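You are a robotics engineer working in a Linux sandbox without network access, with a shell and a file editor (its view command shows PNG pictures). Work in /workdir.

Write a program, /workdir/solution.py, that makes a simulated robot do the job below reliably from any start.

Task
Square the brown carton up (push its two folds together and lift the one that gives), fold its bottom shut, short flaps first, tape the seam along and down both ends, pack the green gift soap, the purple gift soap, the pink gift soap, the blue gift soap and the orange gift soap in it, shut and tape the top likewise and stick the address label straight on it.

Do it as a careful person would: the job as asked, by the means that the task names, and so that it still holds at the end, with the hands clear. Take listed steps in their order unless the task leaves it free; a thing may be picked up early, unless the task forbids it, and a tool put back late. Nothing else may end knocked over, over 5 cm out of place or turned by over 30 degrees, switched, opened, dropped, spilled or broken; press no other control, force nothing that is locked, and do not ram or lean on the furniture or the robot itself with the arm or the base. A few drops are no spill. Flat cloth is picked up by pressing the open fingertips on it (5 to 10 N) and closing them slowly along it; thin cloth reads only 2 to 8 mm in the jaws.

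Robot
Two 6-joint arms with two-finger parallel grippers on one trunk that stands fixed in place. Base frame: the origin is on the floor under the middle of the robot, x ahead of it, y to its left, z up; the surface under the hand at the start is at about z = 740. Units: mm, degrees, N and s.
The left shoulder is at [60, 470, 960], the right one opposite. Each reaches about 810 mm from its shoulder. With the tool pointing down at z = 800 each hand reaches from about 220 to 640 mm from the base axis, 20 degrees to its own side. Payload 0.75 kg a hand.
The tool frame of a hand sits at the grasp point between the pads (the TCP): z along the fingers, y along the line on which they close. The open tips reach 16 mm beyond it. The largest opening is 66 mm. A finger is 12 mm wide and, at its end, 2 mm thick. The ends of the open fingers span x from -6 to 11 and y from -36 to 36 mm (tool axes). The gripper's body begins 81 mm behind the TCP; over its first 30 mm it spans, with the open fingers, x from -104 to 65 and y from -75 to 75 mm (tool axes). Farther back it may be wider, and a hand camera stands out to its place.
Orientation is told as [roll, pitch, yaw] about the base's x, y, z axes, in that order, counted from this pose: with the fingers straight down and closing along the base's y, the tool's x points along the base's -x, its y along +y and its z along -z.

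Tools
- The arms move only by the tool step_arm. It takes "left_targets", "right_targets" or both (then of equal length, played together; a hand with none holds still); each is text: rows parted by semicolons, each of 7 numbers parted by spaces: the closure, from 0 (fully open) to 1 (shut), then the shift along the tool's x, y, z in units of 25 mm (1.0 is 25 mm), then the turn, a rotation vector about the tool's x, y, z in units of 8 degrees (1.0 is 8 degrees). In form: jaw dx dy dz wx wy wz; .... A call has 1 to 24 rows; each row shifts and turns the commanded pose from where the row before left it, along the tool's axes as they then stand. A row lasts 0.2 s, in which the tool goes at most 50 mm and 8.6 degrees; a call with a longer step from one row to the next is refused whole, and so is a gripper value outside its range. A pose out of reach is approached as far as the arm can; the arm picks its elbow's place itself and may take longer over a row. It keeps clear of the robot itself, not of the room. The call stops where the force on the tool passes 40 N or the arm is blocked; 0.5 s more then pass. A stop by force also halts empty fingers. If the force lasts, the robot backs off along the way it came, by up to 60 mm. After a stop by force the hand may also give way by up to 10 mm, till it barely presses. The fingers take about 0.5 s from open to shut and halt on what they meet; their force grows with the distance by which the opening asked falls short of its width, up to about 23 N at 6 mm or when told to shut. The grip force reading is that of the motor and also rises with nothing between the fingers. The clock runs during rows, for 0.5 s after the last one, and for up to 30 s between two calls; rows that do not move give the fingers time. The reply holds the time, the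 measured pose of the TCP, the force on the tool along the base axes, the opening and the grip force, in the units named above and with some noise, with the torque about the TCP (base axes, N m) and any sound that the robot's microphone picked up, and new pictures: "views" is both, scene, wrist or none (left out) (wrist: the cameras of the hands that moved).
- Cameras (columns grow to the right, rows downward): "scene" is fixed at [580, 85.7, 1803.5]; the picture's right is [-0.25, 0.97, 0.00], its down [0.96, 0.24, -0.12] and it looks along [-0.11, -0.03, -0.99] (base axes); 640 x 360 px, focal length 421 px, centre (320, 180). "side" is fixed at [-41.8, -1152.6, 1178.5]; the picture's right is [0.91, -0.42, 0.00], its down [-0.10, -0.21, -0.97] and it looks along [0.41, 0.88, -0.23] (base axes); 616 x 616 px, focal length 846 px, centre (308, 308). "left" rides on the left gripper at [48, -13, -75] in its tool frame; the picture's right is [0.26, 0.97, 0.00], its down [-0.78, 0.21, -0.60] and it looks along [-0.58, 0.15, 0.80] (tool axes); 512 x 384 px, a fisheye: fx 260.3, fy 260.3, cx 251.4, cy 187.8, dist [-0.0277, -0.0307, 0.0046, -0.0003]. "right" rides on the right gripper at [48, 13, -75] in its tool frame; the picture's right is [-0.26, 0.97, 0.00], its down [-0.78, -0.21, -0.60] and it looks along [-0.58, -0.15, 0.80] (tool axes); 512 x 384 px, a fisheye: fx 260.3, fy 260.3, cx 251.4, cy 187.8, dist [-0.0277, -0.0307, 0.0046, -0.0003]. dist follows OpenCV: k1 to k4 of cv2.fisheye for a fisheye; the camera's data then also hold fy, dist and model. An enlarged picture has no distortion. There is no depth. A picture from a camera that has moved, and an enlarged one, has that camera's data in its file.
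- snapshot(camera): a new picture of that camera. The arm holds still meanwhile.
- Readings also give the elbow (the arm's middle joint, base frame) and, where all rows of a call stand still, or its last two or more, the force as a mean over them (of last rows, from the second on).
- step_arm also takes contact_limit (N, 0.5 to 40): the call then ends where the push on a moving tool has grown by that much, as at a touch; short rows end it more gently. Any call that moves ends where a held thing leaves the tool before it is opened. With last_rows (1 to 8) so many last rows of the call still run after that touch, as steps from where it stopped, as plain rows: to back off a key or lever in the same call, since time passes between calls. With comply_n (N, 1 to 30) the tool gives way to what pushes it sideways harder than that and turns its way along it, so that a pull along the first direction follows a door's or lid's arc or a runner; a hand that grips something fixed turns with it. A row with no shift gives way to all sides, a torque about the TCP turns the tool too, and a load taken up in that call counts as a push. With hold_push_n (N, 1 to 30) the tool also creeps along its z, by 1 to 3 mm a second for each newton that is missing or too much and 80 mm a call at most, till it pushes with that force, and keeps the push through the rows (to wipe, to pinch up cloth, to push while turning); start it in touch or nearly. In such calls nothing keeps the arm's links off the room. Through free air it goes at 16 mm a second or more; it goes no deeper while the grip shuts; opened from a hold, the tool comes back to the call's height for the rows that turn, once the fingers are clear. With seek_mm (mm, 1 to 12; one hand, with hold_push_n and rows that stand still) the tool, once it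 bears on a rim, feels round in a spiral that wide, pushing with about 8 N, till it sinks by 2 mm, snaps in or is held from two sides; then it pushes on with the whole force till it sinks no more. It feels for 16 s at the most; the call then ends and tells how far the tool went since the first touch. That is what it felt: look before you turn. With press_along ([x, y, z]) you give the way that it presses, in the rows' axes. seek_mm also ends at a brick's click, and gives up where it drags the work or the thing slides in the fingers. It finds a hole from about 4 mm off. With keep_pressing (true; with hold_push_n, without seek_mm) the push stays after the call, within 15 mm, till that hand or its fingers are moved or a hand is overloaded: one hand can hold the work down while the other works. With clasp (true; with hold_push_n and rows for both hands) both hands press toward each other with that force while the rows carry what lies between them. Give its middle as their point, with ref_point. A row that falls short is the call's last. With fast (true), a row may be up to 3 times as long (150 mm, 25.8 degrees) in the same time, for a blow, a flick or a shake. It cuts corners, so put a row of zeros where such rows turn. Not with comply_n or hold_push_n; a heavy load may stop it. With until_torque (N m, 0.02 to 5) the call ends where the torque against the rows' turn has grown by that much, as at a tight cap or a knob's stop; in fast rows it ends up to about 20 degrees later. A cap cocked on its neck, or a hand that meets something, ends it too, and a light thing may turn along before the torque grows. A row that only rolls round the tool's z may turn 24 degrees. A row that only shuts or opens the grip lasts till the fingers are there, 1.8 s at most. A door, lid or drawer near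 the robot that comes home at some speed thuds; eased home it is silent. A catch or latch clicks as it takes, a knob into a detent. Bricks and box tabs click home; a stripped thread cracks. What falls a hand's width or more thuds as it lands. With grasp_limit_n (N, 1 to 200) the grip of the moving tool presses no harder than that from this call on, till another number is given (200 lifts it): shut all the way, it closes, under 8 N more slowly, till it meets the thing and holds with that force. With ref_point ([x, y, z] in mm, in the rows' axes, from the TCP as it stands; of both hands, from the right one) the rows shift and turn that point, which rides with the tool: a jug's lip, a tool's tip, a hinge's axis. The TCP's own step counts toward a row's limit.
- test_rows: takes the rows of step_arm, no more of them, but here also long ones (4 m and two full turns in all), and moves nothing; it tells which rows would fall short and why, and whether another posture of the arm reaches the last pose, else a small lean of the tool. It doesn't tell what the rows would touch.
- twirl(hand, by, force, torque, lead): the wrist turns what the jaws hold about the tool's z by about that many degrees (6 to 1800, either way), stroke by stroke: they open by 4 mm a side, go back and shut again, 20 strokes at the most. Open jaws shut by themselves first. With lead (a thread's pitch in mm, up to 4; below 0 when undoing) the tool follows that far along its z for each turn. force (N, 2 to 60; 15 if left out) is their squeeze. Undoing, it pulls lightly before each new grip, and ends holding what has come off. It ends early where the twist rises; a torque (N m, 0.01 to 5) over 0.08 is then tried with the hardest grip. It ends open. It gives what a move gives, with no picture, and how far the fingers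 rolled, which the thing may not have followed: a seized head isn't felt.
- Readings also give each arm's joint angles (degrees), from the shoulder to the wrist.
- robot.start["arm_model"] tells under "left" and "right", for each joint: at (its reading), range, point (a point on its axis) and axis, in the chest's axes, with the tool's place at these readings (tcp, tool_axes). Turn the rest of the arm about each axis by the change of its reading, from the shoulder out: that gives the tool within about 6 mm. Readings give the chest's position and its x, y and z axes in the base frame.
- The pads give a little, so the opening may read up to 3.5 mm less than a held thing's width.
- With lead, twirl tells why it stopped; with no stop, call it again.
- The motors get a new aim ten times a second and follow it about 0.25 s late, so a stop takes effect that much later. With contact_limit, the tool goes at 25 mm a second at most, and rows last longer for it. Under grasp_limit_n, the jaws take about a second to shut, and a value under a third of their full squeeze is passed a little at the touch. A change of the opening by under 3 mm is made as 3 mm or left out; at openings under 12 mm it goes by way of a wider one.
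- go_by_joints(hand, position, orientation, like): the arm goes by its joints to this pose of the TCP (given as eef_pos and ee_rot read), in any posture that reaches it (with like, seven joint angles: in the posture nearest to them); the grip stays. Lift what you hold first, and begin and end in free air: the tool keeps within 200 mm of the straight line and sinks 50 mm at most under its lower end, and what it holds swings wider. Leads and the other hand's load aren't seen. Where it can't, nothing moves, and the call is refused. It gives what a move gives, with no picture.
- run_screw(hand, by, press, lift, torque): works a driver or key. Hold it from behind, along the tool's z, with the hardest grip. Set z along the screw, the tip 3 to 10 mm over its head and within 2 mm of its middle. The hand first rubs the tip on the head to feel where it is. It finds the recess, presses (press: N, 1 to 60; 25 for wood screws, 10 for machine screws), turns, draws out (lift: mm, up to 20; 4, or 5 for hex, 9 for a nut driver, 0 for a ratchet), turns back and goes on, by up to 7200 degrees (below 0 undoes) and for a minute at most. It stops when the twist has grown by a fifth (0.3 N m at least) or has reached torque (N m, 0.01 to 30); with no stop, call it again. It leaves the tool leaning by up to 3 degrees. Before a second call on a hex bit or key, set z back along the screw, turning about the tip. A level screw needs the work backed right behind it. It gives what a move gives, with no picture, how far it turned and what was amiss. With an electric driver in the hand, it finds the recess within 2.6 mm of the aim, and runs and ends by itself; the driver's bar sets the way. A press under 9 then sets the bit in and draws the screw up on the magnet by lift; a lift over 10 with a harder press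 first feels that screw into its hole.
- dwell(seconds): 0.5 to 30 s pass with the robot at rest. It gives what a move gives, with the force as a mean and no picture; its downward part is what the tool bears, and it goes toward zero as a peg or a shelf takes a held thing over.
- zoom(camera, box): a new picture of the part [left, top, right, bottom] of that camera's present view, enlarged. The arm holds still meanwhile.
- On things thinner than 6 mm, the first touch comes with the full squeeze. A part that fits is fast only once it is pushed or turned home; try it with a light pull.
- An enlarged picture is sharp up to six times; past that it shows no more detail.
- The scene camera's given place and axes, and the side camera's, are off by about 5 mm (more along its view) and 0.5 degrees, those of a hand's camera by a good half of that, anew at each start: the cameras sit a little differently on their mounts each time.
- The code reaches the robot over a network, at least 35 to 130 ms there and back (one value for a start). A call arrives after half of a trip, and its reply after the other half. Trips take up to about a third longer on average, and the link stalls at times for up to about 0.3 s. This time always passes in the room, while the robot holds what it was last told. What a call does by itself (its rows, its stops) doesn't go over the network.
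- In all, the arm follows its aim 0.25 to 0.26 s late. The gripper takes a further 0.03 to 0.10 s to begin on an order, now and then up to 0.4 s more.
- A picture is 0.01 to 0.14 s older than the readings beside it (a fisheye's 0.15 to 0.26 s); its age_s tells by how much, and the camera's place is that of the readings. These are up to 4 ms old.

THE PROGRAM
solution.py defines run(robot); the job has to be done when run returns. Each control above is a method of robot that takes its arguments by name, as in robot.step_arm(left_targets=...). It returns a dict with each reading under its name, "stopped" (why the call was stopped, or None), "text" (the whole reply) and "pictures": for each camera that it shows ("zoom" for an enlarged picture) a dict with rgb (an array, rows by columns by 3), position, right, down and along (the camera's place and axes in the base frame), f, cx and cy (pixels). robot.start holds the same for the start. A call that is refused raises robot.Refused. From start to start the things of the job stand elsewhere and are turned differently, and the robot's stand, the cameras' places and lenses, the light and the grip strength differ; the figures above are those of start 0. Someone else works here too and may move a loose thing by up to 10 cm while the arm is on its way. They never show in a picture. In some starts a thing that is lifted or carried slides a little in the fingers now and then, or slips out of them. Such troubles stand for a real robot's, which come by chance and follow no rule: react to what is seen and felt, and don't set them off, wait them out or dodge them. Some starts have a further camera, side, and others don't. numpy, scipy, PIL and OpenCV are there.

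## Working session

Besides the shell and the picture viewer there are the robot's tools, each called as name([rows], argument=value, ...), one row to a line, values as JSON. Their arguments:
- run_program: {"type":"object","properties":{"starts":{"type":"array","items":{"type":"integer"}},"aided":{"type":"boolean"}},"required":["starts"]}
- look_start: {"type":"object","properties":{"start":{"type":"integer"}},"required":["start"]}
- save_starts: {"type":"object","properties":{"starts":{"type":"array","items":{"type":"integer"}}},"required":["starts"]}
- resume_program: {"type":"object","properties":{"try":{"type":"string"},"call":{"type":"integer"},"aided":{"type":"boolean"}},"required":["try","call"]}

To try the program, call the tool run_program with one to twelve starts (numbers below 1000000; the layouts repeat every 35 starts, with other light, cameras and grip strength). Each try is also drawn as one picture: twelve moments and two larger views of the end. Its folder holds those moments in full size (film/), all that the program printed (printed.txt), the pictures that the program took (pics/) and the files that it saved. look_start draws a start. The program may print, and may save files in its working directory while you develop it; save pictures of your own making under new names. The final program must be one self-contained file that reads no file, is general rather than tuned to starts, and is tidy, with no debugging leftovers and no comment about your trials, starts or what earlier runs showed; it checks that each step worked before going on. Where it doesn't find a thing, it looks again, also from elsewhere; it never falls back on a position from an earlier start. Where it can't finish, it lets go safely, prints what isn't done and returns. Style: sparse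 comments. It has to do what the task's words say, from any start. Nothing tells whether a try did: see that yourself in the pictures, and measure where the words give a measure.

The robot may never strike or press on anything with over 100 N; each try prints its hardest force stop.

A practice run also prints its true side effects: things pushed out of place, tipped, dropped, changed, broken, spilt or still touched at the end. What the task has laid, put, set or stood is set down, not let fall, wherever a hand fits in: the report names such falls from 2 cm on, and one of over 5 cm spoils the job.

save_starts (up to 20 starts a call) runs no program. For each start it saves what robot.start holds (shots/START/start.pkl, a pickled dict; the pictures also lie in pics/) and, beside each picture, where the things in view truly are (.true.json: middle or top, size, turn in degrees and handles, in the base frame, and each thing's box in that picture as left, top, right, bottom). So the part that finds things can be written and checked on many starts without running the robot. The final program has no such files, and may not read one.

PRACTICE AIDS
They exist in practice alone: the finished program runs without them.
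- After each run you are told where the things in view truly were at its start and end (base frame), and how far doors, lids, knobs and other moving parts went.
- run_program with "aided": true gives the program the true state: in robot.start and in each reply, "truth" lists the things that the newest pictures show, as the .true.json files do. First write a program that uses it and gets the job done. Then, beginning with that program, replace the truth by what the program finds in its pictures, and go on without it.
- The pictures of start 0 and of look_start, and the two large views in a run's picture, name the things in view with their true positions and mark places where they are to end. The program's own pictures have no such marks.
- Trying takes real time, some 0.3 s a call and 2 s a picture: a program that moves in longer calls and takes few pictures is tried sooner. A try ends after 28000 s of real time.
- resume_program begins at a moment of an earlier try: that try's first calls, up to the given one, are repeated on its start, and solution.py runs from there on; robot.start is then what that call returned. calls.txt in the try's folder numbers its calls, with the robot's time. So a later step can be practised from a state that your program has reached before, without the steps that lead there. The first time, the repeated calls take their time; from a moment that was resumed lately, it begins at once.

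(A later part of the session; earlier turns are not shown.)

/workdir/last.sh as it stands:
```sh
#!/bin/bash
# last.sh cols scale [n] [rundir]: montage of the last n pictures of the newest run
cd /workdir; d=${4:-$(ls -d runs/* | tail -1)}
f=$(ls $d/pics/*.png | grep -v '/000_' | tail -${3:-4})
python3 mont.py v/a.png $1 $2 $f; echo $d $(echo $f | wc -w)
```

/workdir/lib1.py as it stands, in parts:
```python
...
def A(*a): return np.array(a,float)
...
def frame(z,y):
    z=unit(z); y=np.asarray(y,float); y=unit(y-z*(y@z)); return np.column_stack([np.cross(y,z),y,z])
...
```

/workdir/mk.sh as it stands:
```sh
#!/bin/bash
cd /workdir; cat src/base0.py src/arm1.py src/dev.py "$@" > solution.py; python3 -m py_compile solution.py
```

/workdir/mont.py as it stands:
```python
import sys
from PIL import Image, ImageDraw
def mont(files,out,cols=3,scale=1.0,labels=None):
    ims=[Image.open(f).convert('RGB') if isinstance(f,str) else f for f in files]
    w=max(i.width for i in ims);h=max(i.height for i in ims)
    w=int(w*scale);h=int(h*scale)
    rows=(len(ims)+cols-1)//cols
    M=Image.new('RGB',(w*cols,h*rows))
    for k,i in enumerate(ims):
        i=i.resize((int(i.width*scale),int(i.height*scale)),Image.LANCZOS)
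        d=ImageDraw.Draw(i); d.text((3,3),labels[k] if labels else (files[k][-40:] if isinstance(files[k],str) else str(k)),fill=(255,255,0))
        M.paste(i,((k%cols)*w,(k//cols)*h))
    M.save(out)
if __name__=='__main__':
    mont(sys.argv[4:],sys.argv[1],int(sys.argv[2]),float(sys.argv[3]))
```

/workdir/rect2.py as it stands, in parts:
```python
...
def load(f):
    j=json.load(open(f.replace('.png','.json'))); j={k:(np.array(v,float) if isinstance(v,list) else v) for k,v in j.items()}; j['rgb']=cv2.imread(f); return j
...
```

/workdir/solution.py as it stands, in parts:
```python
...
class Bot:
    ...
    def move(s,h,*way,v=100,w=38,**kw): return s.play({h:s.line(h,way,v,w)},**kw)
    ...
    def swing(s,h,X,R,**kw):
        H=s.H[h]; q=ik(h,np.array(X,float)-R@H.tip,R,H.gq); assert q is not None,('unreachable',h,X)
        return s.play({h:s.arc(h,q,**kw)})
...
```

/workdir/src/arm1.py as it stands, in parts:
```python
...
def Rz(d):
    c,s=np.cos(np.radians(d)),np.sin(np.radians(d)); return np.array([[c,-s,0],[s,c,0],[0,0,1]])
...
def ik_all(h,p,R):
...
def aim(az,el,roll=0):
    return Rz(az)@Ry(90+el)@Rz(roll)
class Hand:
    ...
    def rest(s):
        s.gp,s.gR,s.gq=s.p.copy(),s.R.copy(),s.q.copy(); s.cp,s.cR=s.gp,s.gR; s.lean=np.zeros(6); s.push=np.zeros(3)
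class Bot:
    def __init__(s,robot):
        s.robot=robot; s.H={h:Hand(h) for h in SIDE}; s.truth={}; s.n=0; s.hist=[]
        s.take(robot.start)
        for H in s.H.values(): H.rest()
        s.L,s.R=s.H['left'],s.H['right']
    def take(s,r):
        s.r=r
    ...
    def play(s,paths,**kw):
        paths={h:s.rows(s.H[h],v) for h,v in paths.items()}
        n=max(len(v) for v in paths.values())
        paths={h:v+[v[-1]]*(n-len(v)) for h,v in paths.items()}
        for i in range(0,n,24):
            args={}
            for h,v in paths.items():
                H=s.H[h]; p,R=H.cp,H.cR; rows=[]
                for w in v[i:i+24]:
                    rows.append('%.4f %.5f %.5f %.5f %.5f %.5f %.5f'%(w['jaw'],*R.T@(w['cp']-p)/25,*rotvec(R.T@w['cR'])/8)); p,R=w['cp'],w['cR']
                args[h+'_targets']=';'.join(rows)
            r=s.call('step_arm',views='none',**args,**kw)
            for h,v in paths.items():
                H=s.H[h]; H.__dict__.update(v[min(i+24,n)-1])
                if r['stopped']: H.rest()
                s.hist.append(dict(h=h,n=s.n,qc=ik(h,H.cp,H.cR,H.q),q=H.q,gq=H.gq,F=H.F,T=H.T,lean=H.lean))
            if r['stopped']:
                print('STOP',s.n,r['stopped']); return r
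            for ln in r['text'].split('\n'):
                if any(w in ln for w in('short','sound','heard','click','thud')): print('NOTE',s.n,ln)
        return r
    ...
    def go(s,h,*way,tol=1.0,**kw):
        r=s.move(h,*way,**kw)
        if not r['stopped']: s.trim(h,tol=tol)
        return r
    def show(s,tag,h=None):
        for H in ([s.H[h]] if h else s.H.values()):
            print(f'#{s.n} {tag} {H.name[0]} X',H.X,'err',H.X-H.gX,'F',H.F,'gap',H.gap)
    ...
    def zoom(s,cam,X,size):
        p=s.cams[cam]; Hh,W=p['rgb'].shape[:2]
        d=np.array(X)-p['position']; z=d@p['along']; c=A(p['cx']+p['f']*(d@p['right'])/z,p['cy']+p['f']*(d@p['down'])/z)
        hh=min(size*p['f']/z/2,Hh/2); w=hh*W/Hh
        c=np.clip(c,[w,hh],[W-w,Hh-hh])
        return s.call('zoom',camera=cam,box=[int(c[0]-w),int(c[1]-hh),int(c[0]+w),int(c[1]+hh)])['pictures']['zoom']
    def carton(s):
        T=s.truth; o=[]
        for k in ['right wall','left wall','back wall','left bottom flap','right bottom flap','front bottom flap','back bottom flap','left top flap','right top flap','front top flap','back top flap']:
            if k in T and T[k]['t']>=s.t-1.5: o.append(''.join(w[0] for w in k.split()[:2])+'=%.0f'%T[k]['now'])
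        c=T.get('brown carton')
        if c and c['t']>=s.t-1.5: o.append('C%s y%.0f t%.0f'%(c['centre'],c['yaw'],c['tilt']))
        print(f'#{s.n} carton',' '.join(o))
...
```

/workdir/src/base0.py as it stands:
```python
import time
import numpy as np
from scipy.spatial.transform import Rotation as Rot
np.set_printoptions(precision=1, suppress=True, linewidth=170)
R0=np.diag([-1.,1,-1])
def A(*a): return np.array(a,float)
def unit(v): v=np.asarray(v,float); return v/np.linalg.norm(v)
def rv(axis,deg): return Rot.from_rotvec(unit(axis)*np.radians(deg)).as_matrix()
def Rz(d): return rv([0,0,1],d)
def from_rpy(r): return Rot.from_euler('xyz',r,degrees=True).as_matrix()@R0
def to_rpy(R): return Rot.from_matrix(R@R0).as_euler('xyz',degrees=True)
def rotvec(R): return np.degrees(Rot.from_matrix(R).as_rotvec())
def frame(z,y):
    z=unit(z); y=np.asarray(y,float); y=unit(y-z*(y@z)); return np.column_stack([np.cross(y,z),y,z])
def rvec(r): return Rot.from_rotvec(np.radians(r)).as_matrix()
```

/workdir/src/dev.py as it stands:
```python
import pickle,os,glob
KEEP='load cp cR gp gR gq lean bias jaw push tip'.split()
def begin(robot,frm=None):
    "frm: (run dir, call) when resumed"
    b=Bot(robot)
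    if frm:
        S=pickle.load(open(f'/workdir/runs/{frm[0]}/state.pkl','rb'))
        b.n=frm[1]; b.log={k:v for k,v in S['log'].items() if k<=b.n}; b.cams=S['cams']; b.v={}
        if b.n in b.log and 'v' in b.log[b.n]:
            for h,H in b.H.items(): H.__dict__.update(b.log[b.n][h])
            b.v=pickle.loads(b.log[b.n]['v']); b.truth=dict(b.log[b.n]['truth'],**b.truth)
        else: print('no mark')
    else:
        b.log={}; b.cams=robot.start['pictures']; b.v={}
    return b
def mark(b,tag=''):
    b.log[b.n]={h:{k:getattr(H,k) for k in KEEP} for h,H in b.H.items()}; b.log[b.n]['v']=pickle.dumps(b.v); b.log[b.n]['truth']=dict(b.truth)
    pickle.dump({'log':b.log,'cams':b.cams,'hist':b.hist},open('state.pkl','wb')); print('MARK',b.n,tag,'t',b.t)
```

View /workdir/v/a.png

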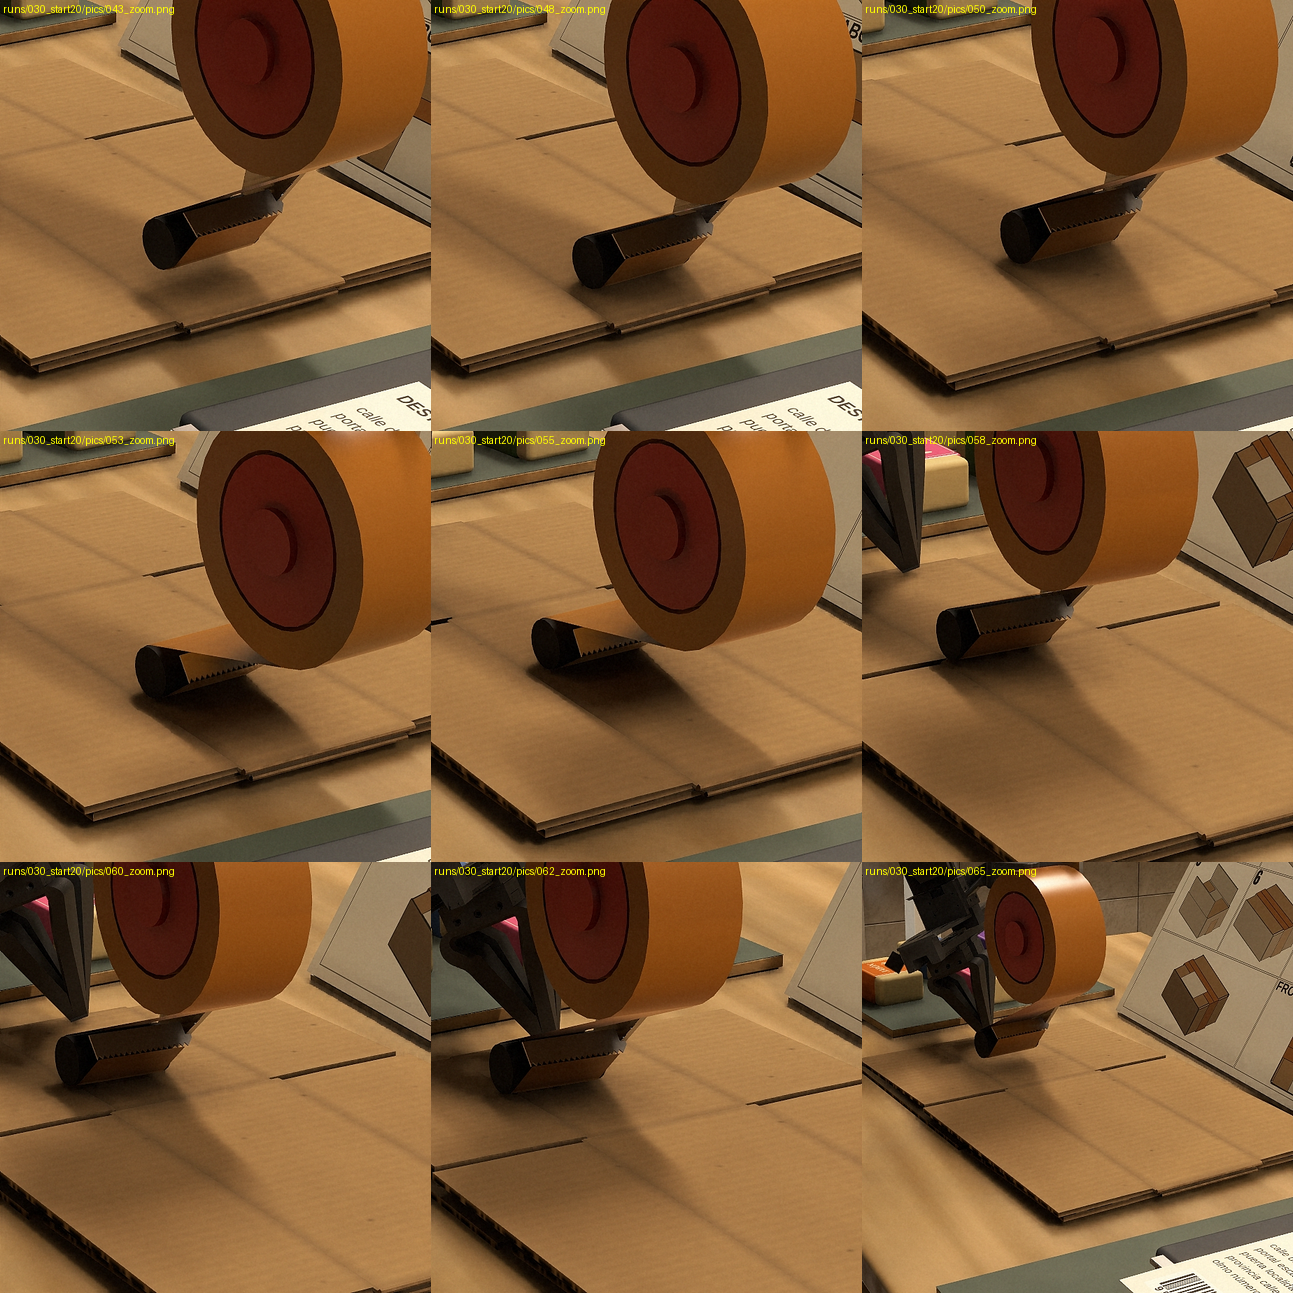

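```bash
cd /workdir
for r in 018 019 020; do echo "== $r"; sed -n '/^def run/,$p' runs/${r}_start20/solution.py; cat runs/${r}_start20/printed.txt | cut -c1-150; done
```

```text
== 018
def run(robot):
    b=begin(robot)
    C=A(470,65,740)
    def look(tag):
        b.zoom('side',C+[0,-50,90],480); b.carton(); b.show(tag)
    c=A(478,74,740); u=Rz(5)@A(0,1,0); n=A(u[1],-u[0],0)
    RL=aim(-10,58,90); RR=frame(aim(80,62)[:,2],u)
    b.R.tip=A(0,-33,16)
    tr=c+u*(-260-12)+n*-15; e=c-u*22-n*121
    b.jump('right',tr+[0,0,130],RR); b.jump('left',e+[0,0,130],RL)
    b.grip('left',1); b.grip('right',0)
    b.go('right',(tr+[0,0,25],)); b.show('r','right'); b.go('right',(tr+[0,0,7],),v=20); b.show('r','right')
    top=e+n*20
    b.go('left',(top+[0,0,30],)); b.show('l','left')
    for z in (22,18,14,10,6):
        b.move('left',(top+[0,0,z],),v=15); b.show('l','left')
    z0=b.L.X[2]; b.zoom('side',e,100)
    b.move('left',(top+[0,0,25],),v=30)
    p=e-n*12; b.go('left',(p+[0,0,25],),v=40); p[2]=z0-3; b.go('left',(p,),v=20); b.show('l','left'); b.zoom('side',e,100)
    b.go('left',(p+n*24,),v=15); b.show('l','left'); b.zoom('side',e,100); b.carton(); look('end')
    mark(b)
#7 r r X [ 485.1 -198.2  761.9] err [-1.6  0.  -3.1] F [ 2.1  2.  -7.5] gap 65.9
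#10 r r X [ 485.3 -190.3  750.5] err [-1.5  7.9  3.5] F [ 0.9  6.9 11.1] gap 63.8
#13 l l X [378.6  43.  768.2] err [-0.7 -0.3 -1.8] F [-1.3  3.5 -5.6] gap 0.0
#14 l l X [379.5  42.2 763.2] err [ 0.2 -1.   1.2] F [-5.6  9.2  5.4] gap 0.0
#15 l l X [380.2  42.5 758.7] err [ 0.9 -0.7  0.7] F [-5.5  9.   4.9] gap 0.0
#16 l l X [380.6  41.9 756.6] err [ 1.3 -1.4  2.6] F [-3.2  6.9  5.1] gap 0.0
#17 l l X [380.6  41.9 752.4] err [ 1.3 -1.4  2.4] F [-5.  10.5  6.6] gap 0.0
#18 l l X [381.8  40.6 751.9] err [ 2.5 -2.7  5.9] F [-6.3 10.9 10.7] gap 0.0
#26 l l X [346.1  41.9 747.9] err [-1.3  1.4 -1. ] F [-1.1  1.6  1.5] gap 0.0
#30 l l X [371.6  42.7 748. ] err [ 0.3  0.1 -0.9] F [ 2.  -6.7 -5. ] gap 0.0
#31 carton rw=2 lw=2 bw=178 lb=0 rb=-0 fb=-0 bb=0 C[498.0, 74.0, 742.0] y-90 t0
#32 carton rw=2 lw=2 bw=178 lb=0 rb=-0 fb=-0 bb=0 C[498.0, 74.0, 742.0] y-90 t0
#32 end l X [371.6  42.7 748. ] err [ 0.3  0.1 -0.9] F [ 2.  -6.7 -5. ] gap 0.0
#32 end r X [ 485.  -192.5  749. ] err [-1.8  5.8  2. ] F [ 0.2  6.5 10.4] gap 64.5
MARK 32  t 35.3
== 019
def run(robot):
    b=begin(robot,('018_start20',32))
    C=A(470,65,740)
    def look(tag):
        b.zoom('side',C+[0,-50,90],480); b.carton(); b.show(tag)
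    X=b.L.gX; b.move('left',(X+[0,0,-6],None,None,[0,0,-3]),v=15); b.show('down','left'); b.zoom('side',X,100)
    p0=A(487,-184,746)
    b.move('right',(p0,None,None,[0,2,0]),v=15); b.show('in','right'); mark(b)
    def arc(t): return (p0+A(0,150*(np.cos(np.radians(2))-np.cos(np.radians(t))),150*(np.sin(np.radians(t))-np.sin(np.radians(2)))),)
    t0=2
    for t1 in (8,16,30):
        b.move('right',*[arc(t) for t in np.linspace(t0,t1,5)[1:]],v=30); t0=t1
        look(t1); mark(b)
#33 down l X [372.   43.5 744.1] err [0.6 0.9 1.2] F [-6.5  9.7 10.3] gap 0.0
#35 in r X [ 485.2 -187.5  743.1] err [-1.8 -3.5 -2.9] F [-12.1  -7.2  10.3] gap 65.7
MARK 35  t 38.2
#37 carton rw=2 lw=2 bw=178 lb=0 rb=-0 fb=-0 bb=0 bt=0 C[499.0, 73.0, 742.0] y-90 t0
#37 8 l X [372.2  43.2 744. ] err [0.9 0.7 1.1] F [-5.4  8.  10.7] gap 0.0
#37 8 r X [ 483.1 -189.2  748.1] err [ -3.9  -6.6 -13.6] F [ 0.2  1.1 -8.1] gap 65.9
MARK 37  t 39.6
#39 carton rw=2 lw=2 bw=178 lb=0 rb=-0 fb=-0 bb=0 bt=0 C[499.0, 73.0, 742.0] y-90 t0
#39 16 l X [372.2  43.2 744. ] err [0.9 0.7 1.1] F [-4.7  8.6  9.5] gap 0.0
#39 16 r X [ 484.2 -186.2  769.6] err [ -2.8  -7.9 -12.6] F [ 1.7  0.5 -8. ] gap 65.9
MARK 39  t 41.1
#41 carton rw=2 lw=2 bw=178 lb=0 rb=-0 fb=-0 bb=0 bt=0 C[499.0, 73.0, 742.0] y-90 t0
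#41 30 l X [372.2  43.2 744. ] err [0.9 0.7 1.1] F [-6.3  8.   9.3] gap 0.0
#41 30 r X [ 484.8 -171.   801.1] err [ -2.2  -7.  -14.7] F [ 1.8  1.3 -8.4] gap 65.9
MARK 41  t 43.4
== 020
def run(robot):
    b=begin(robot,('019_start20',35))
    C=A(470,65,740)
    def look(tag):
        b.zoom('side',C+[0,-50,90],480); b.carton(); b.show(tag)
    b.R.bias=SAG.copy()
    p0=A(487,-180,746)
    b.move('right',(p0,None,None,[0,2,0]),v=15); b.show('in','right'); b.zoom('side',p0,100); mark(b)
    def arc(t): return (p0+A(0,150*(np.cos(np.radians(2))-np.cos(np.radians(t))),150*(np.sin(np.radians(t))-np.sin(np.radians(2)))),)
    t0=2
    for t1 in (8,16,30):
        b.move('right',*[arc(t) for t in np.linspace(t0,t1,5)[1:]],v=30); t0=t1
        look(t1); mark(b)
#36 in r X [ 486.4 -185.9  743.2] err [-0.6 -5.9 -2.8] F [-11.2  -8.8  16.1] gap 65.9
MARK 37  t 39.2
#39 carton rw=5 bw=175 lb=0 rb=-0 fb=-0 bb=0 rt=-0 bt=0 C[499.0, 74.0, 742.0] y-90 t0
#39 8 l X [372.7  43.5 744. ] err [1.4 1.  1.1] F [-6.1  8.   9.9] gap 0.0
#39 8 r X [ 485.3 -185.1  750. ] err [ -1.7  -6.5 -11.6] F [ 8.3  0.8 -9.1] gap 65.9
MARK 39  t 40.7
#41 carton rw=11 bw=169 lb=0 rb=-0 fb=-0 bb=0 rt=-0 bt=0 C[499.0, 74.0, 743.0] y-90 t0
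#41 16 l X [372.7  43.5 744. ] err [1.4 1.  1.1] F [-5.4  8.4 10.8] gap 0.0
#41 16 r X [ 484.2 -183.2  767.5] err [ -2.8  -8.9 -14.6] F [ 2.5 -2.3 -8.7] gap 65.9
MARK 41  t 42.2
#43 carton rw=24 bw=156 lb=0 rb=-0 fb=-0 bb=0 rt=-0 bt=0 C[500.0, 77.0, 746.0] y-89 t2
#43 30 l X [374.1  44.4 743.8] err [2.8 1.8 0.9] F [-5.3  9.4  9.4] gap 0.0
#43 30 r X [ 487.7 -171.1  801.5] err [  0.7 -11.1 -14.3] F [ 2.9 -4.4 -8.8] gap 65.9
MARK 43  t 44.5
```

```bash
cd /workdir && cat > src/e2.py <<'E'
def run(robot):
    b=begin(robot,('018_start20',32)); b.R.bias*=0; b.L.bias*=0
    C=A(470,65,740)
    def look(tag):
        b.zoom('side',C+[-30,-50,90],480); b.carton(); b.show(tag)
    b.move('right',(b.R.gX+[0,0,100],))
    RR=frame(aim(40,42)[:,2],A(0,0,1)); d=Rz(40)@A(1,0,0); K=A(381,-178,740)
    print(RR, b.R.gq, ik_all('right',K-RR@b.R.tip,RR))
    b.swing('right',K-d*25+[0,0,60],RR); b.go('right',(K-d*25+[0,0,12],),v=40)
    for z in (6,2,-2): b.move('right',(K-d*25+[0,0,z],),v=15); b.show('dn','right')
    X=b.L.gX; b.move('left',(X,aim(-10,47,90)),w=15); b.move('left',(X+[1,0,-6],None,None,[0,0,-6]),v=15); b.show('down','left'); b.zoom('side',X,100)
    p0=K+d*8+[0,0,1.5]
    b.move('right',(p0,),v=15); b.show('in','right'); b.zoom('side',p0,150); look('in'); mark(b)
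    def arc(t): return (p0+A(0,150*(np.cos(np.radians(2))-np.cos(np.radians(t))),150*(np.sin(np.radians(t))-np.sin(np.radians(2))))+d*min(t/2,12),)
    t0=2
    for t1 in (10,25,45):
        b.move('right',*[arc(t) for t in np.linspace(t0,t1,5)[1:]],v=30); t0=t1
        look(t1); mark(b)
E
./mk.sh src/e2.py
```

```text
(no output)
```

resume_program(try="018_start20", call=32, aided=true)

```text
start 20: the program ran to its end; ended at 58 s after 19 calls; force stops 1, the hardest at 45 N; side effects: parcel front bottom is still touched; picture: runs/031_start20/film.png
truly, at the start (base frame, mm): brown carton middle [478.0, 74.0, 742.0], turned -85.0 degrees; green gift soap middle [615.0, 306.0, 764.0], turned 100.0 degrees; brown carton inside top [438.0, 70.0, 818.0], turned -85.0 degrees; purple gift soap middle [602.0, 415.0, 764.0], turned 93.0 degrees; pink gift soap middle [531.0, 296.0, 764.0], turned 95.0 degrees; blue gift soap middle [517.0, 405.0, 764.0], turned 102.0 degrees; orange gift soap middle [440.0, 340.0, 764.0], turned 99.0 degrees; address label middle [372.0, -438.0, 824.0], turned -89.0 degrees; brown carton back bottom flap middle [408.0, -83.0, 751.0], turned to 0.0 degrees (shut 90.0, open 0.0); brown carton right bottom flap middle [415.0, -118.0, 744.0], turned to -0.0 degrees (shut 90.0, open 0.0); brown carton front bottom flap middle [394.0, 66.0, 742.0], turned to 0.0 degrees (shut 90.0, open 0.0); brown carton back wall middle [491.0, -76.0, 751.0], turned to 178.0 degrees (shut 90.0, open 0.0); brown carton left bottom flap middle [395.0, 101.0, 748.0], turned to 0.0 degrees (shut 90.0, open 0.0); brown carton right wall middle [495.0, -111.0, 744.0], turned to 2.0 degrees (shut 90.0, open 0.0); soap board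 middle [524.0, 351.0, 744.0], turned 97.0 degrees; brown carton left wall middle [474.0, 109.0, 748.0], turned to 2.0 degrees (shut 90.0, open 0.0)
truly, at the end (base frame, mm): brown carton middle [502.0, 75.0, 742.0], turned -87.0 degrees; green gift soap middle [615.0, 306.0, 764.0], turned 100.0 degrees; brown carton inside top [462.0, 73.0, 819.0], turned -87.0 degrees; purple gift soap middle [602.0, 415.0, 764.0], turned 93.0 degrees; pink gift soap middle [531.0, 296.0, 764.0], turned 95.0 degrees; blue gift soap middle [517.0, 405.0, 764.0], turned 102.0 degrees; orange gift soap middle [440.0, 340.0, 764.0], turned 99.0 degrees; address label middle [372.0, -438.0, 824.0], turned -89.0 degrees; brown carton front bottom flap middle [418.0, 71.0, 742.0], turned to -0.0 degrees (shut 90.0, open 0.0); brown carton left bottom flap middle [421.0, 107.0, 748.0], turned to 0.4 degrees (shut 90.0, open 0.0); brown carton back bottom flap middle [425.0, -78.0, 751.0], turned to -0.2 degrees (shut 90.0, open 0.0); brown carton left wall middle [500.0, 110.0, 748.0], turned to 2.0 degrees (shut 90.0, open 0.0); brown carton right bottom flap middle [430.0, -113.0, 744.0], turned to -0.0 degrees (shut 90.0, open 0.0); brown carton back wall middle [509.0, -75.0, 751.0], turned to 178.0 degrees (shut 90.0, open 0.0); brown carton right wall middle [510.0, -110.0, 744.0], turned to 2.0 degrees (shut 90.0, open 0.0); brown carton front top flap middle [586.0, 79.0, 742.0], turned to 0.0 degrees (shut 90.0, open 0.0)
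truly, parts that move: brown carton back bottom flap turns from 90 (shut) to 0 (open) degrees: 0 at the start, -0.2 to 0 on the way, -0.2 at the end; brown carton right bottom flap turns from 90 (shut) to 0 (open) degrees: -0 at the start, -0 to -0 on the way, -0 at the end; brown carton front bottom flap turns from 90 (shut) to 0 (open) degrees: 0 at the start, 0 to 0 on the way, -0 at the end; brown carton back wall turns from 90 (shut) to 0 (open) degrees: 178 at the start, 178 to 178 on the way, 178 at the end; brown carton left bottom flap turns from 90 (shut) to 0 (open) degrees: 0 at the start, 0 to 0.4 on the way, 0.4 at the end; brown carton right wall turns from 90 (shut) to 0 (open) degrees: 2 at the start, 2 to 2 on the way, 2 at the end; brown carton left wall turns from 90 (shut) to 0 (open) degrees: 2 at the start, 2 to 2 on the way, 2 at the end; brown carton right top flap turns from 90 (shut) to 0 (open) degrees: -0 at the start, -0 to -0 on the way, -0 at the end
[[-0.6  0.5  0.6]
 [ 0.8  0.4  0.5]
 [-0.   0.7 -0.7]] [26.4 27.2 92.2 30.8 47.5  1. ] [array([  43.4,   29.2,  131.9, -174.9,   29.1,  -92.2]), array([ 43.4,  29.2, 131.9,   5.1, -29.1,  87.8])]
#37 dn r X [ 361.8 -192.3  746.7] err [-0.1  1.7  0.7] F [-4.1 -2.8  7.4] gap 65.9
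#38 dn r X [ 362.2 -192.3  742.5] err [0.3 1.7 0.5] F [-3.1 -3.4  6.3] gap 65.9
#39 dn r X [ 362.9 -191.8  742.1] err [1.  2.3 4.1] F [-9.5 -7.6 17.5] gap 65.5
#41 down l X [371.3  43.9 742.8] err [-1.1  1.3 -0.1] F [-6.8 10.5 14.9] gap 0.0
STOP 43 stopped in row 4 (right hand): the force on the tool passed its limit at 45 N (the readings are from after the stop); the commanded pose is now the measured one
#43 in r X [ 363.1 -191.4  742.3] err [0. 0. 0.] F [-1.5  1.2  4.3] gap 65.7
#45 carton rw=2 lw=2 bw=178 lb=0 rb=-0 fb=-0 bb=0 C[502.0, 73.0, 742.0] y-91 t0
#45 in l X [372.2  43.4 743. ] err [-0.1  0.8  0.1] F [-0.4  0.4  2. ] gap 0.0
#45 in r X [ 363.1 -191.4  742.3] err [0. 0. 0.] F [-1.5  1.2  4.3] gap 65.7
MARK 45  t 49.8
#47 carton rw=2 lw=2 bw=178 lb=0 rb=-0 fb=-0 bb=-0 C[502.0, 75.0, 742.0] y-87 t0
#47 10 l X [372.6  43.2 743.4] err [0.3 0.7 0.5] F [ 0.9 -2.2 -1.1] gap 0.0
#47 10 r X [ 394.3 -164.8  767.5] err [3.3 2.7 5.2] F [ 0.  -0.9 -9. ] gap 65.9
MARK 47  t 52.4
#49 carton rw=2 lw=2 bw=178 lb=0 rb=-0 fb=-0 bb=-0 C[502.0, 75.0, 742.0] y-87 t0
#49 25 l X [372.6  43.2 743.4] err [0.3 0.7 0.5] F [ 1.  -2.8 -1. ] gap 0.0
#49 25 r X [ 399.  -149.1  806. ] err [2.7 2.1 6.3] F [ 1.1 -1.1 -9.3] gap 65.9
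MARK 49  t 54.7
#51 carton rw=2 lw=2 bw=178 lb=0 rb=-0 fb=-0 bb=-0 ft=0 C[502.0, 75.0, 742.0] y-87 t0
#51 45 l X [372.6  43.2 743.4] err [0.3 0.7 0.5] F [ 0.7 -2.6 -0.8] gap 0.0
#51 45 r X [ 396.3 -118.7  848.3] err [0.  2.6 6. ] F [ 1.1  2.  -6.5] gap 65.9
MARK 51  t 58.0
```

```bash
cd /workdir && ./last.sh 3 .75 6
```

```text
runs/031_start20 6
```

View /workdir/v/a.png

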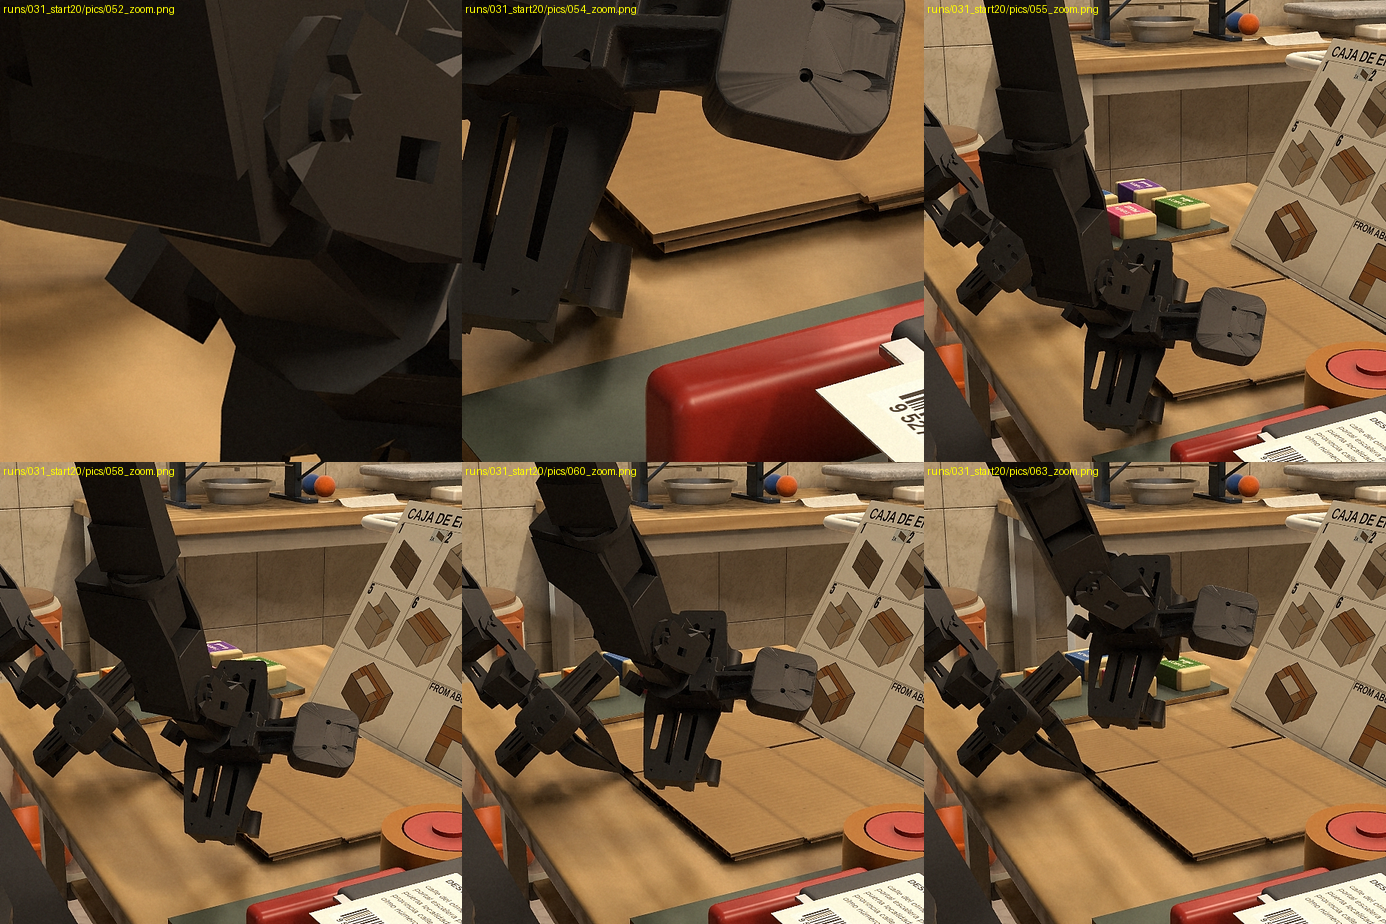

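```bash
cd /workdir && python3 - <<'E'
s=open('src/arm1.py').read()
s=s.replace("""                print('STOP',s.n,r['stopped']); return r
""","""                for H in s.H.values(): H.rest()
                print('STOP',s.n,r['stopped']); return r
""")
open('src/arm1.py','w').write(s)
E
cat > src/e2.py <<'E'
def run(robot):
    b=begin(robot,('031_start20',45)); b.L.rest()
    C=A(470,65,740)
    def look(tag):
        b.zoom('side',C+[-30,-50,90],480); b.zoom('scene',C+[0,-50,50],400); b.carton(); b.show(tag)
    b.move('right',(b.R.gX+[0,0,60],))
    RR=frame(aim(60,55)[:,2],A(0,0,1)); d=A(0,1,0); K=A(410,-183,740)
    b.go('right',(K-d*15+[0,0,60],RR)); b.go('right',(K-d*15+[0,0,12],),v=40); b.go('right',(K-d*15+[0,0,4.5],),v=15); b.show('dn','right')
    b.move('left',(A(374,43,742.5),None,None,[0,0,-8]),v=15); b.show('down','left')
    p0=K+[0,0,4.5]
    b.move('right',(p0,),(None,None,None,[0,3,0]),v=15); b.show('in','right'); look('in'); mark(b)
    p0=b.R.X.copy()
    def arc(t): return (p0+A(0,150*(np.cos(np.radians(2))-np.cos(np.radians(t))),150*(np.sin(np.radians(t))-np.sin(np.radians(2)))),)
    t0=2
    for t1 in (10,25,45):
        b.move('right',*[arc(t) for t in np.linspace(t0,t1,5)[1:]],v=30); t0=t1
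        look(t1); mark(b)
E
./mk.sh src/e2.py
```

```text
(no output)
```

resume_program(try="031_start20", call=45, aided=true)

```text
start 20: the program ran to its end; ended at 70 s after 23 calls; force stops 1, the hardest at 45 N; side effects: parcel front bottom is still touched; picture: runs/032_start20/film.png
truly, at the start (base frame, mm): brown carton middle [478.0, 74.0, 742.0], turned -85.0 degrees; green gift soap middle [615.0, 306.0, 764.0], turned 100.0 degrees; brown carton inside top [438.0, 70.0, 818.0], turned -85.0 degrees; purple gift soap middle [602.0, 415.0, 764.0], turned 93.0 degrees; pink gift soap middle [531.0, 296.0, 764.0], turned 95.0 degrees; blue gift soap middle [517.0, 405.0, 764.0], turned 102.0 degrees; orange gift soap middle [440.0, 340.0, 764.0], turned 99.0 degrees; address label middle [372.0, -438.0, 824.0], turned -89.0 degrees; brown carton back bottom flap middle [408.0, -83.0, 751.0], turned to 0.0 degrees (shut 90.0, open 0.0); brown carton right bottom flap middle [415.0, -118.0, 744.0], turned to -0.0 degrees (shut 90.0, open 0.0); brown carton front bottom flap middle [394.0, 66.0, 742.0], turned to 0.0 degrees (shut 90.0, open 0.0); brown carton back wall middle [491.0, -76.0, 751.0], turned to 178.0 degrees (shut 90.0, open 0.0); brown carton left bottom flap middle [395.0, 101.0, 748.0], turned to 0.0 degrees (shut 90.0, open 0.0); brown carton right wall middle [495.0, -111.0, 744.0], turned to 2.0 degrees (shut 90.0, open 0.0); soap board middle [524.0, 351.0, 744.0], turned 97.0 degrees; brown carton left wall middle [474.0, 109.0, 748.0], turned to 2.0 degrees (shut 90.0, open 0.0)
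truly, at the end (base frame, mm): brown carton middle [503.0, 74.0, 742.0], turned -91.0 degrees; green gift soap middle [615.0, 306.0, 764.0], turned 100.0 degrees; brown carton inside top [463.0, 75.0, 819.0], turned -91.0 degrees; purple gift soap middle [602.0, 415.0, 764.0], turned 93.0 degrees; pink gift soap middle [531.0, 296.0, 764.0], turned 95.0 degrees; blue gift soap middle [517.0, 405.0, 764.0], turned 102.0 degrees; orange gift soap middle [440.0, 340.0, 764.0], turned 99.0 degrees; address label middle [372.0, -438.0, 824.0], turned -89.0 degrees; brown carton front bottom flap middle [419.0, 75.0, 742.0], turned to -0.0 degrees (shut 90.0, open 0.0); brown carton left bottom flap middle [423.0, 110.0, 748.0], turned to 0.4 degrees (shut 90.0, open 0.0); brown carton right bottom flap middle [421.0, -110.0, 745.0], turned to 0.7 degrees (shut 90.0, open 0.0); brown carton back bottom flap middle [418.0, -75.0, 751.0], turned to -0.7 degrees (shut 90.0, open 0.0); brown carton right wall middle [501.0, -111.0, 744.0], turned to 2.0 degrees (shut 90.0, open 0.0); brown carton left wall middle [503.0, 110.0, 748.0], turned to 2.0 degrees (shut 90.0, open 0.0); brown carton back wall middle [501.0, -75.0, 751.0], turned to 178.0 degrees (shut 90.0, open 0.0); red tape gun middle [457.0, -314.0, 778.0], turned 1.0 degrees
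truly, parts that move: brown carton back bottom flap turns from 90 (shut) to 0 (open) degrees: 0 at the start, -0.7 to 0 on the way, -0.7 at the end; brown carton right bottom flap turns from 90 (shut) to 0 (open) degrees: -0 at the start, -0.1 to 0.7 on the way, 0.7 at the end; brown carton front bottom flap turns from 90 (shut) to 0 (open) degrees: 0 at the start, -0.1 to 0 on the way, -0 at the end; brown carton back wall turns from 90 (shut) to 0 (open) degrees: 178 at the start, 170.4 to 178 on the way, 178 at the end; brown carton left bottom flap turns from 90 (shut) to 0 (open) degrees: 0 at the start, 0 to 0.4 on the way, 0.4 at the end; brown carton right wall turns from 90 (shut) to 0 (open) degrees: 2 at the start, 2 to 9.6 on the way, 2 at the end; brown carton left wall turns from 90 (shut) to 0 (open) degrees: 2 at the start, 2 to 9.6 on the way, 2 at the end; brown carton right top flap turns from 90 (shut) to 0 (open) degrees: -0 at the start, -0 to -0 on the way, -0 at the end
NOTE 47 right hand out of reach, approached as far as the arm can: row 4 (row 4: joint 6 at its end (1 is at the shoulder); short by 6.0 mm and 3.0 degrees)
#55 dn r X [ 411.3 -195.   747.4] err [1.3 3.  2.9] F [-2.1 -1.5  3.4] gap 65.9
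#56 down l X [372.6  43.1 743.1] err [-1.4  0.1  0.6] F [-3.7  6.2  6. ] gap 0.0
#57 in r X [ 414.4 -186.4  747.2] err [ 4.4 -3.4  2.7] F [ -7.2 -11.1   9.2] gap 65.9
#59 carton rw=2 lw=2 bw=178 lb=0 rb=-0 fb=-0 bb=0 C[502.0, 74.0, 742.0] y-91 t0
#59 in l X [373.3  43.6 742.9] err [-0.7  0.6  0.4] F [-3.5  6.9  6.8] gap 0.0
#59 in r X [ 414.4 -186.4  747.2] err [ 4.4 -3.4  2.7] F [ -7.2 -11.1   9.2] gap 65.9
MARK 59  t 64.8
#62 carton rw=10 lw=10 bw=170 lb=0 rb=1 fb=-0 bb=-0 C[503.0, 74.0, 742.0] y-91 t0
#62 10 l X [373.7  43.8 743. ] err [-0.3  0.8  0.5] F [-3.3  5.1  6.1] gap 0.0
#62 10 r X [ 415.6 -184.   770.6] err [1.2 0.3 2.6] F [ 5.4 -1.8 -8.5] gap 65.9
MARK 62  t 66.6
NOTE 63 right hand out of reach, approached as far as the arm can: row 6 (row 6: joint 6 at its end (1 is at the shoulder); short by 6.0 mm and 0.0 degrees)
#65 carton rw=2 lw=2 bw=178 lb=0 rb=1 fb=-0 bb=-1 C[503.0, 74.0, 742.0] y-91 t0
#65 25 l X [373.7  43.7 743. ] err [-0.3  0.7  0.5] F [-3.   5.2  5.4] gap 0.0
#65 25 r X [ 409.7 -170.6  796.1] err [-4.7  1.9 -9.2] F [ 1.6  1.8 -4.6] gap 65.9
MARK 65  t 68.6
NOTE 66 right hand out of reach, approached as far as the arm can: row 3 (row 3: joint 6 at its end (1 is at the shoulder); short by 7.0 mm and 1.0 degrees)
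#68 carton rw=2 lw=2 bw=178 lb=0 rb=1 fb=-0 bb=-1 C[503.0, 74.0, 742.0] y-91 t0
#68 45 l X [373.7  43.7 743. ] err [-0.3  0.7  0.5] F [-2.8  4.7  5.8] gap 0.0
#68 45 r X [ 409.5 -166.2  803.6] err [ -4.9 -23.6 -44.5] F [ 5.2  2.4 -6.6] gap 65.9
MARK 68  t 70.0
```

```bash
cd /workdir && ./last.sh 4 .6 8
```

```text
runs/032_start20 8
```

View /workdir/v/a.png

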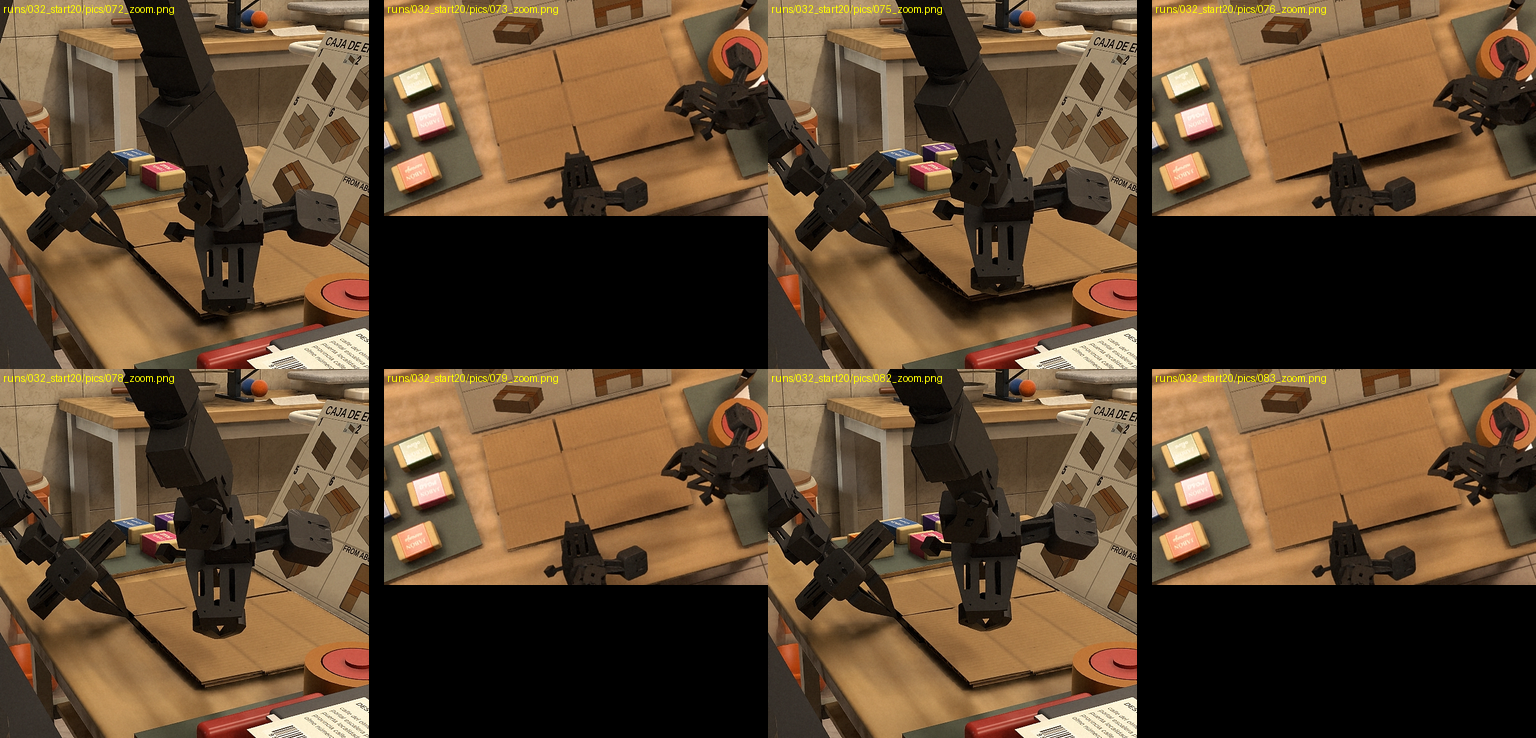

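```bash
cd /workdir && python3 - <<'E'
import pickle,numpy as np
np.set_printoptions(precision=0,suppress=True,linewidth=170)
for r in ('032','029'):
  S=pickle.load(open(f'runs/{r}_start20/state.pkl','rb'))
  for h in S['hist']:
    if h['h']=='right': print(h['n'],h['q'],h['gq'],h['qc'])
s=pickle.load(open('shots/20/start.pkl','rb'))
for j in s['arm_model']['right']['joints'] if 'joints' in s['arm_model']['right'] else s['arm_model']['right']: print(j)
E
```

```text
46 [ 44.  14. 137.   8. -21.  85.] [ 44.  14. 138.   7. -20.  86.] [ 44.  13. 137.   8. -20.  85.]
47 [  33.   18.  122. -103.  -15.  174.] [ 32.  20. 119.  60.  18.   8.] [ 32.  20. 118.  60.  18.   7.]
48 [ 33.  19. 122.  75.  15.  -5.] [ 32.  20. 119.  60.  18.   8.] [ 31.  20. 118.  60.  19.   7.]
49 [ 32.  19. 122.  75.  15.  -5.] [ 32.  20. 119.  60.  18.   8.] [ 31.  20. 118.  59.  19.   8.]
50 [ 32.  27. 122. -75. -15. 144.] [ 32.  27. 119.  85.  16. -18.] [ 31.  28. 119. -95. -16. 162.]
51 [ 32.  27. 121. -76. -15. 146.] [ 32.  27. 119.  85.  16. -18.] [ 31.  28. 118. -95. -16. 161.]
52 [ 32.  27. 121. -76. -15. 146.] [ 32.  27. 119.  85.  16. -18.] [ 31.  28. 118. -95. -16. 161.]
53 [ 32.  28. 121. -72. -15. 141.] [ 32.  29. 119.  89.  16. -22.] [ 31.  29. 118. -90. -16. 157.]
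54 [ 32.  28. 121. -72. -15. 141.] [ 32.  29. 119.  89.  16. -22.] [ 31.  29. 118. -90. -16. 157.]
55 [ 32.  28. 121. -72. -15. 141.] [ 32.  29. 119.  89.  16. -22.] [ 31.  29. 118. -90. -16. 157.]
57 [ 34.  29. 120. -74. -14. 144.] [ 34.  30. 117.  87.  15. -18.] [ 35.  30. 116. -93. -15. 162.]
60 [ 34.  25. 119. -88. -14. 159.] [ 33.  26. 117.  72.  16.  -3.] [ 34.  25. 116.  73.  17.  -3.]
63 [ 35.  22. 119.  77.  14.  -4.] [ 35.  21. 115.  52.  18.  19.] [ 36.  20. 113.  53.  19.  19.]
66 [ 36.  21. 119.  77.  14.  -4.] [ 39.  19. 109.  33.  23.  42.] [ 39.  17. 107.  34.  23.  42.]
31 [ 45.  11. 109. 115. -26.  84.] [ 45.  11. 109. 114. -26.  84.] [ 46.  11. 109. 114. -26.  84.]
32 [ 45.  11. 109. 115. -26.  84.] [ 45.  11. 109. 114. -26.  84.] [ 45.  11. 108. 114. -26.  84.]
34 [ 45.  12. 110. 112. -26.  87.] [ 45.  12. 110. 113. -25.  86.] [ 45.  11. 109. 112. -25.  86.]
35 [ 45.  12. 110. 111. -25.  88.] [ 45.  12. 110. 111. -25.  87.] [ 45.  12. 110. 110. -25.  88.]
36 [ 45.  12. 110. 109. -25.  90.] [ 45.  13. 110. 110. -25.  89.] [ 45.  12. 110. 109. -25.  89.]
37 [ 45.  12. 110. 110. -25.  90.] [ 45.  13. 110. 110. -25.  89.] [ 45.  12. 110. 110. -25.  89.]
39 [ 48.  14. 107. 112. -28.  90.] [ 49.  15. 107. 112. -28.  89.] [ 49.  14. 106. 112. -28.  88.]
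41 [ 51.  16. 103. 114. -31.  89.] [ 51.  17. 104. 114. -31.  89.] [ 52.  17. 103. 114. -31.  88.]
43 [ 54.  19.  99. 115. -34.  89.] [ 54.  19. 100. 115. -33.  88.] [ 54.  19.  99. 116. -34.  88.]
45 [ 56.  22.  95. 117. -36.  88.] [ 57.  22.  95. 117. -36.  87.] [ 57.  22.  94. 118. -37.  87.]
47 [ 57.  21.  94. 120. -38.  84.] [ 57.  21.  94. 120. -37.  84.] [ 57.  18.  93. 119. -38.  84.]
49 [ 45.  14. 112.  92. -12. 122.] [ 45.  14. 112.  91. -12. 124.] [ 45.  11. 112.  90. -12. 124.]
51 [  41.   14.  116. -139.    9.   -5.] [  34.   15.  121.  -14.  -17. -126.] [  34.   15.  121.  -14.  -18. -126.]
at
range
point
axis
slides
tcp
tool_axes
```

```bash
cd /workdir && python3 - <<'E'
import pickle,numpy as np
s=pickle.load(open('shots/20/start.pkl','rb'))
for k,v in s['arm_model']['right'].items(): print(k,v)
E
cat > t2.py <<'E'
from lib1 import *
import pickle
S=pickle.load(open('runs/032_start20/state.pkl','rb'))
print([ (k,S['log'][k]['right']['gq']) for k in S['log']])
E
python3 t2.py
```

```text
at [55.81, 35.2, 0.0, 46.74, 0.04, 99.09, 55.5]
range [[-175.0, 175.0], [-104.0, 70.0], [0.0, 0.0], [2.0, 178.0], [-175.0, 175.0], [-105.0, 126.0], [-175.0, 175.0]]
point [[60.0, -470.0, -48.1], [60.0, -470.0, 0.0], [60.0, -470.0, 0.0], [184.5, -286.7, 210.8], [295.8, -122.9, 238.9], [351.4, -41.0, 252.9], [350.3, -42.5, 148.2]]
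axis [[0.0, 0.0, 1.0], [-0.8272, 0.5619, 0.0], [0.0, 0.0, 0.0], [-0.8272, 0.5619, 0.0], [0.5563, 0.8191, 0.1403], [-0.8273, 0.5618, 0.0008], [-0.0107, -0.0144, -0.9998]]
slides [False, False, False, False, False, False, False]
tcp [349.3, -43.9, 53.2]
tool_axes [[-0.9999, -0.0047, 0.01], [-0.0049, 0.9999, -0.0144], [-0.0099, -0.0144, -0.9998]]
[(32, array([ 26.4,  38.4,  94.9,  39.9,  36.1, -11. ])), (45, array([ 43.7,  27.2, 136.8,   4.6, -32.1,  88.4])), (59, array([ 34. ,  29.5, 117.4,  86.5,  14.6, -18.2])), (62, array([ 33.4,  26.1, 116.8,  71.8,  15.7,  -3.4])), (65, array([ 34.9,  21.4, 114.7,  51.6,  18.1,  18.9])), (68, array([ 38.5,  18.6, 108.7,  32.6,  23. ,  41.7]))]
```

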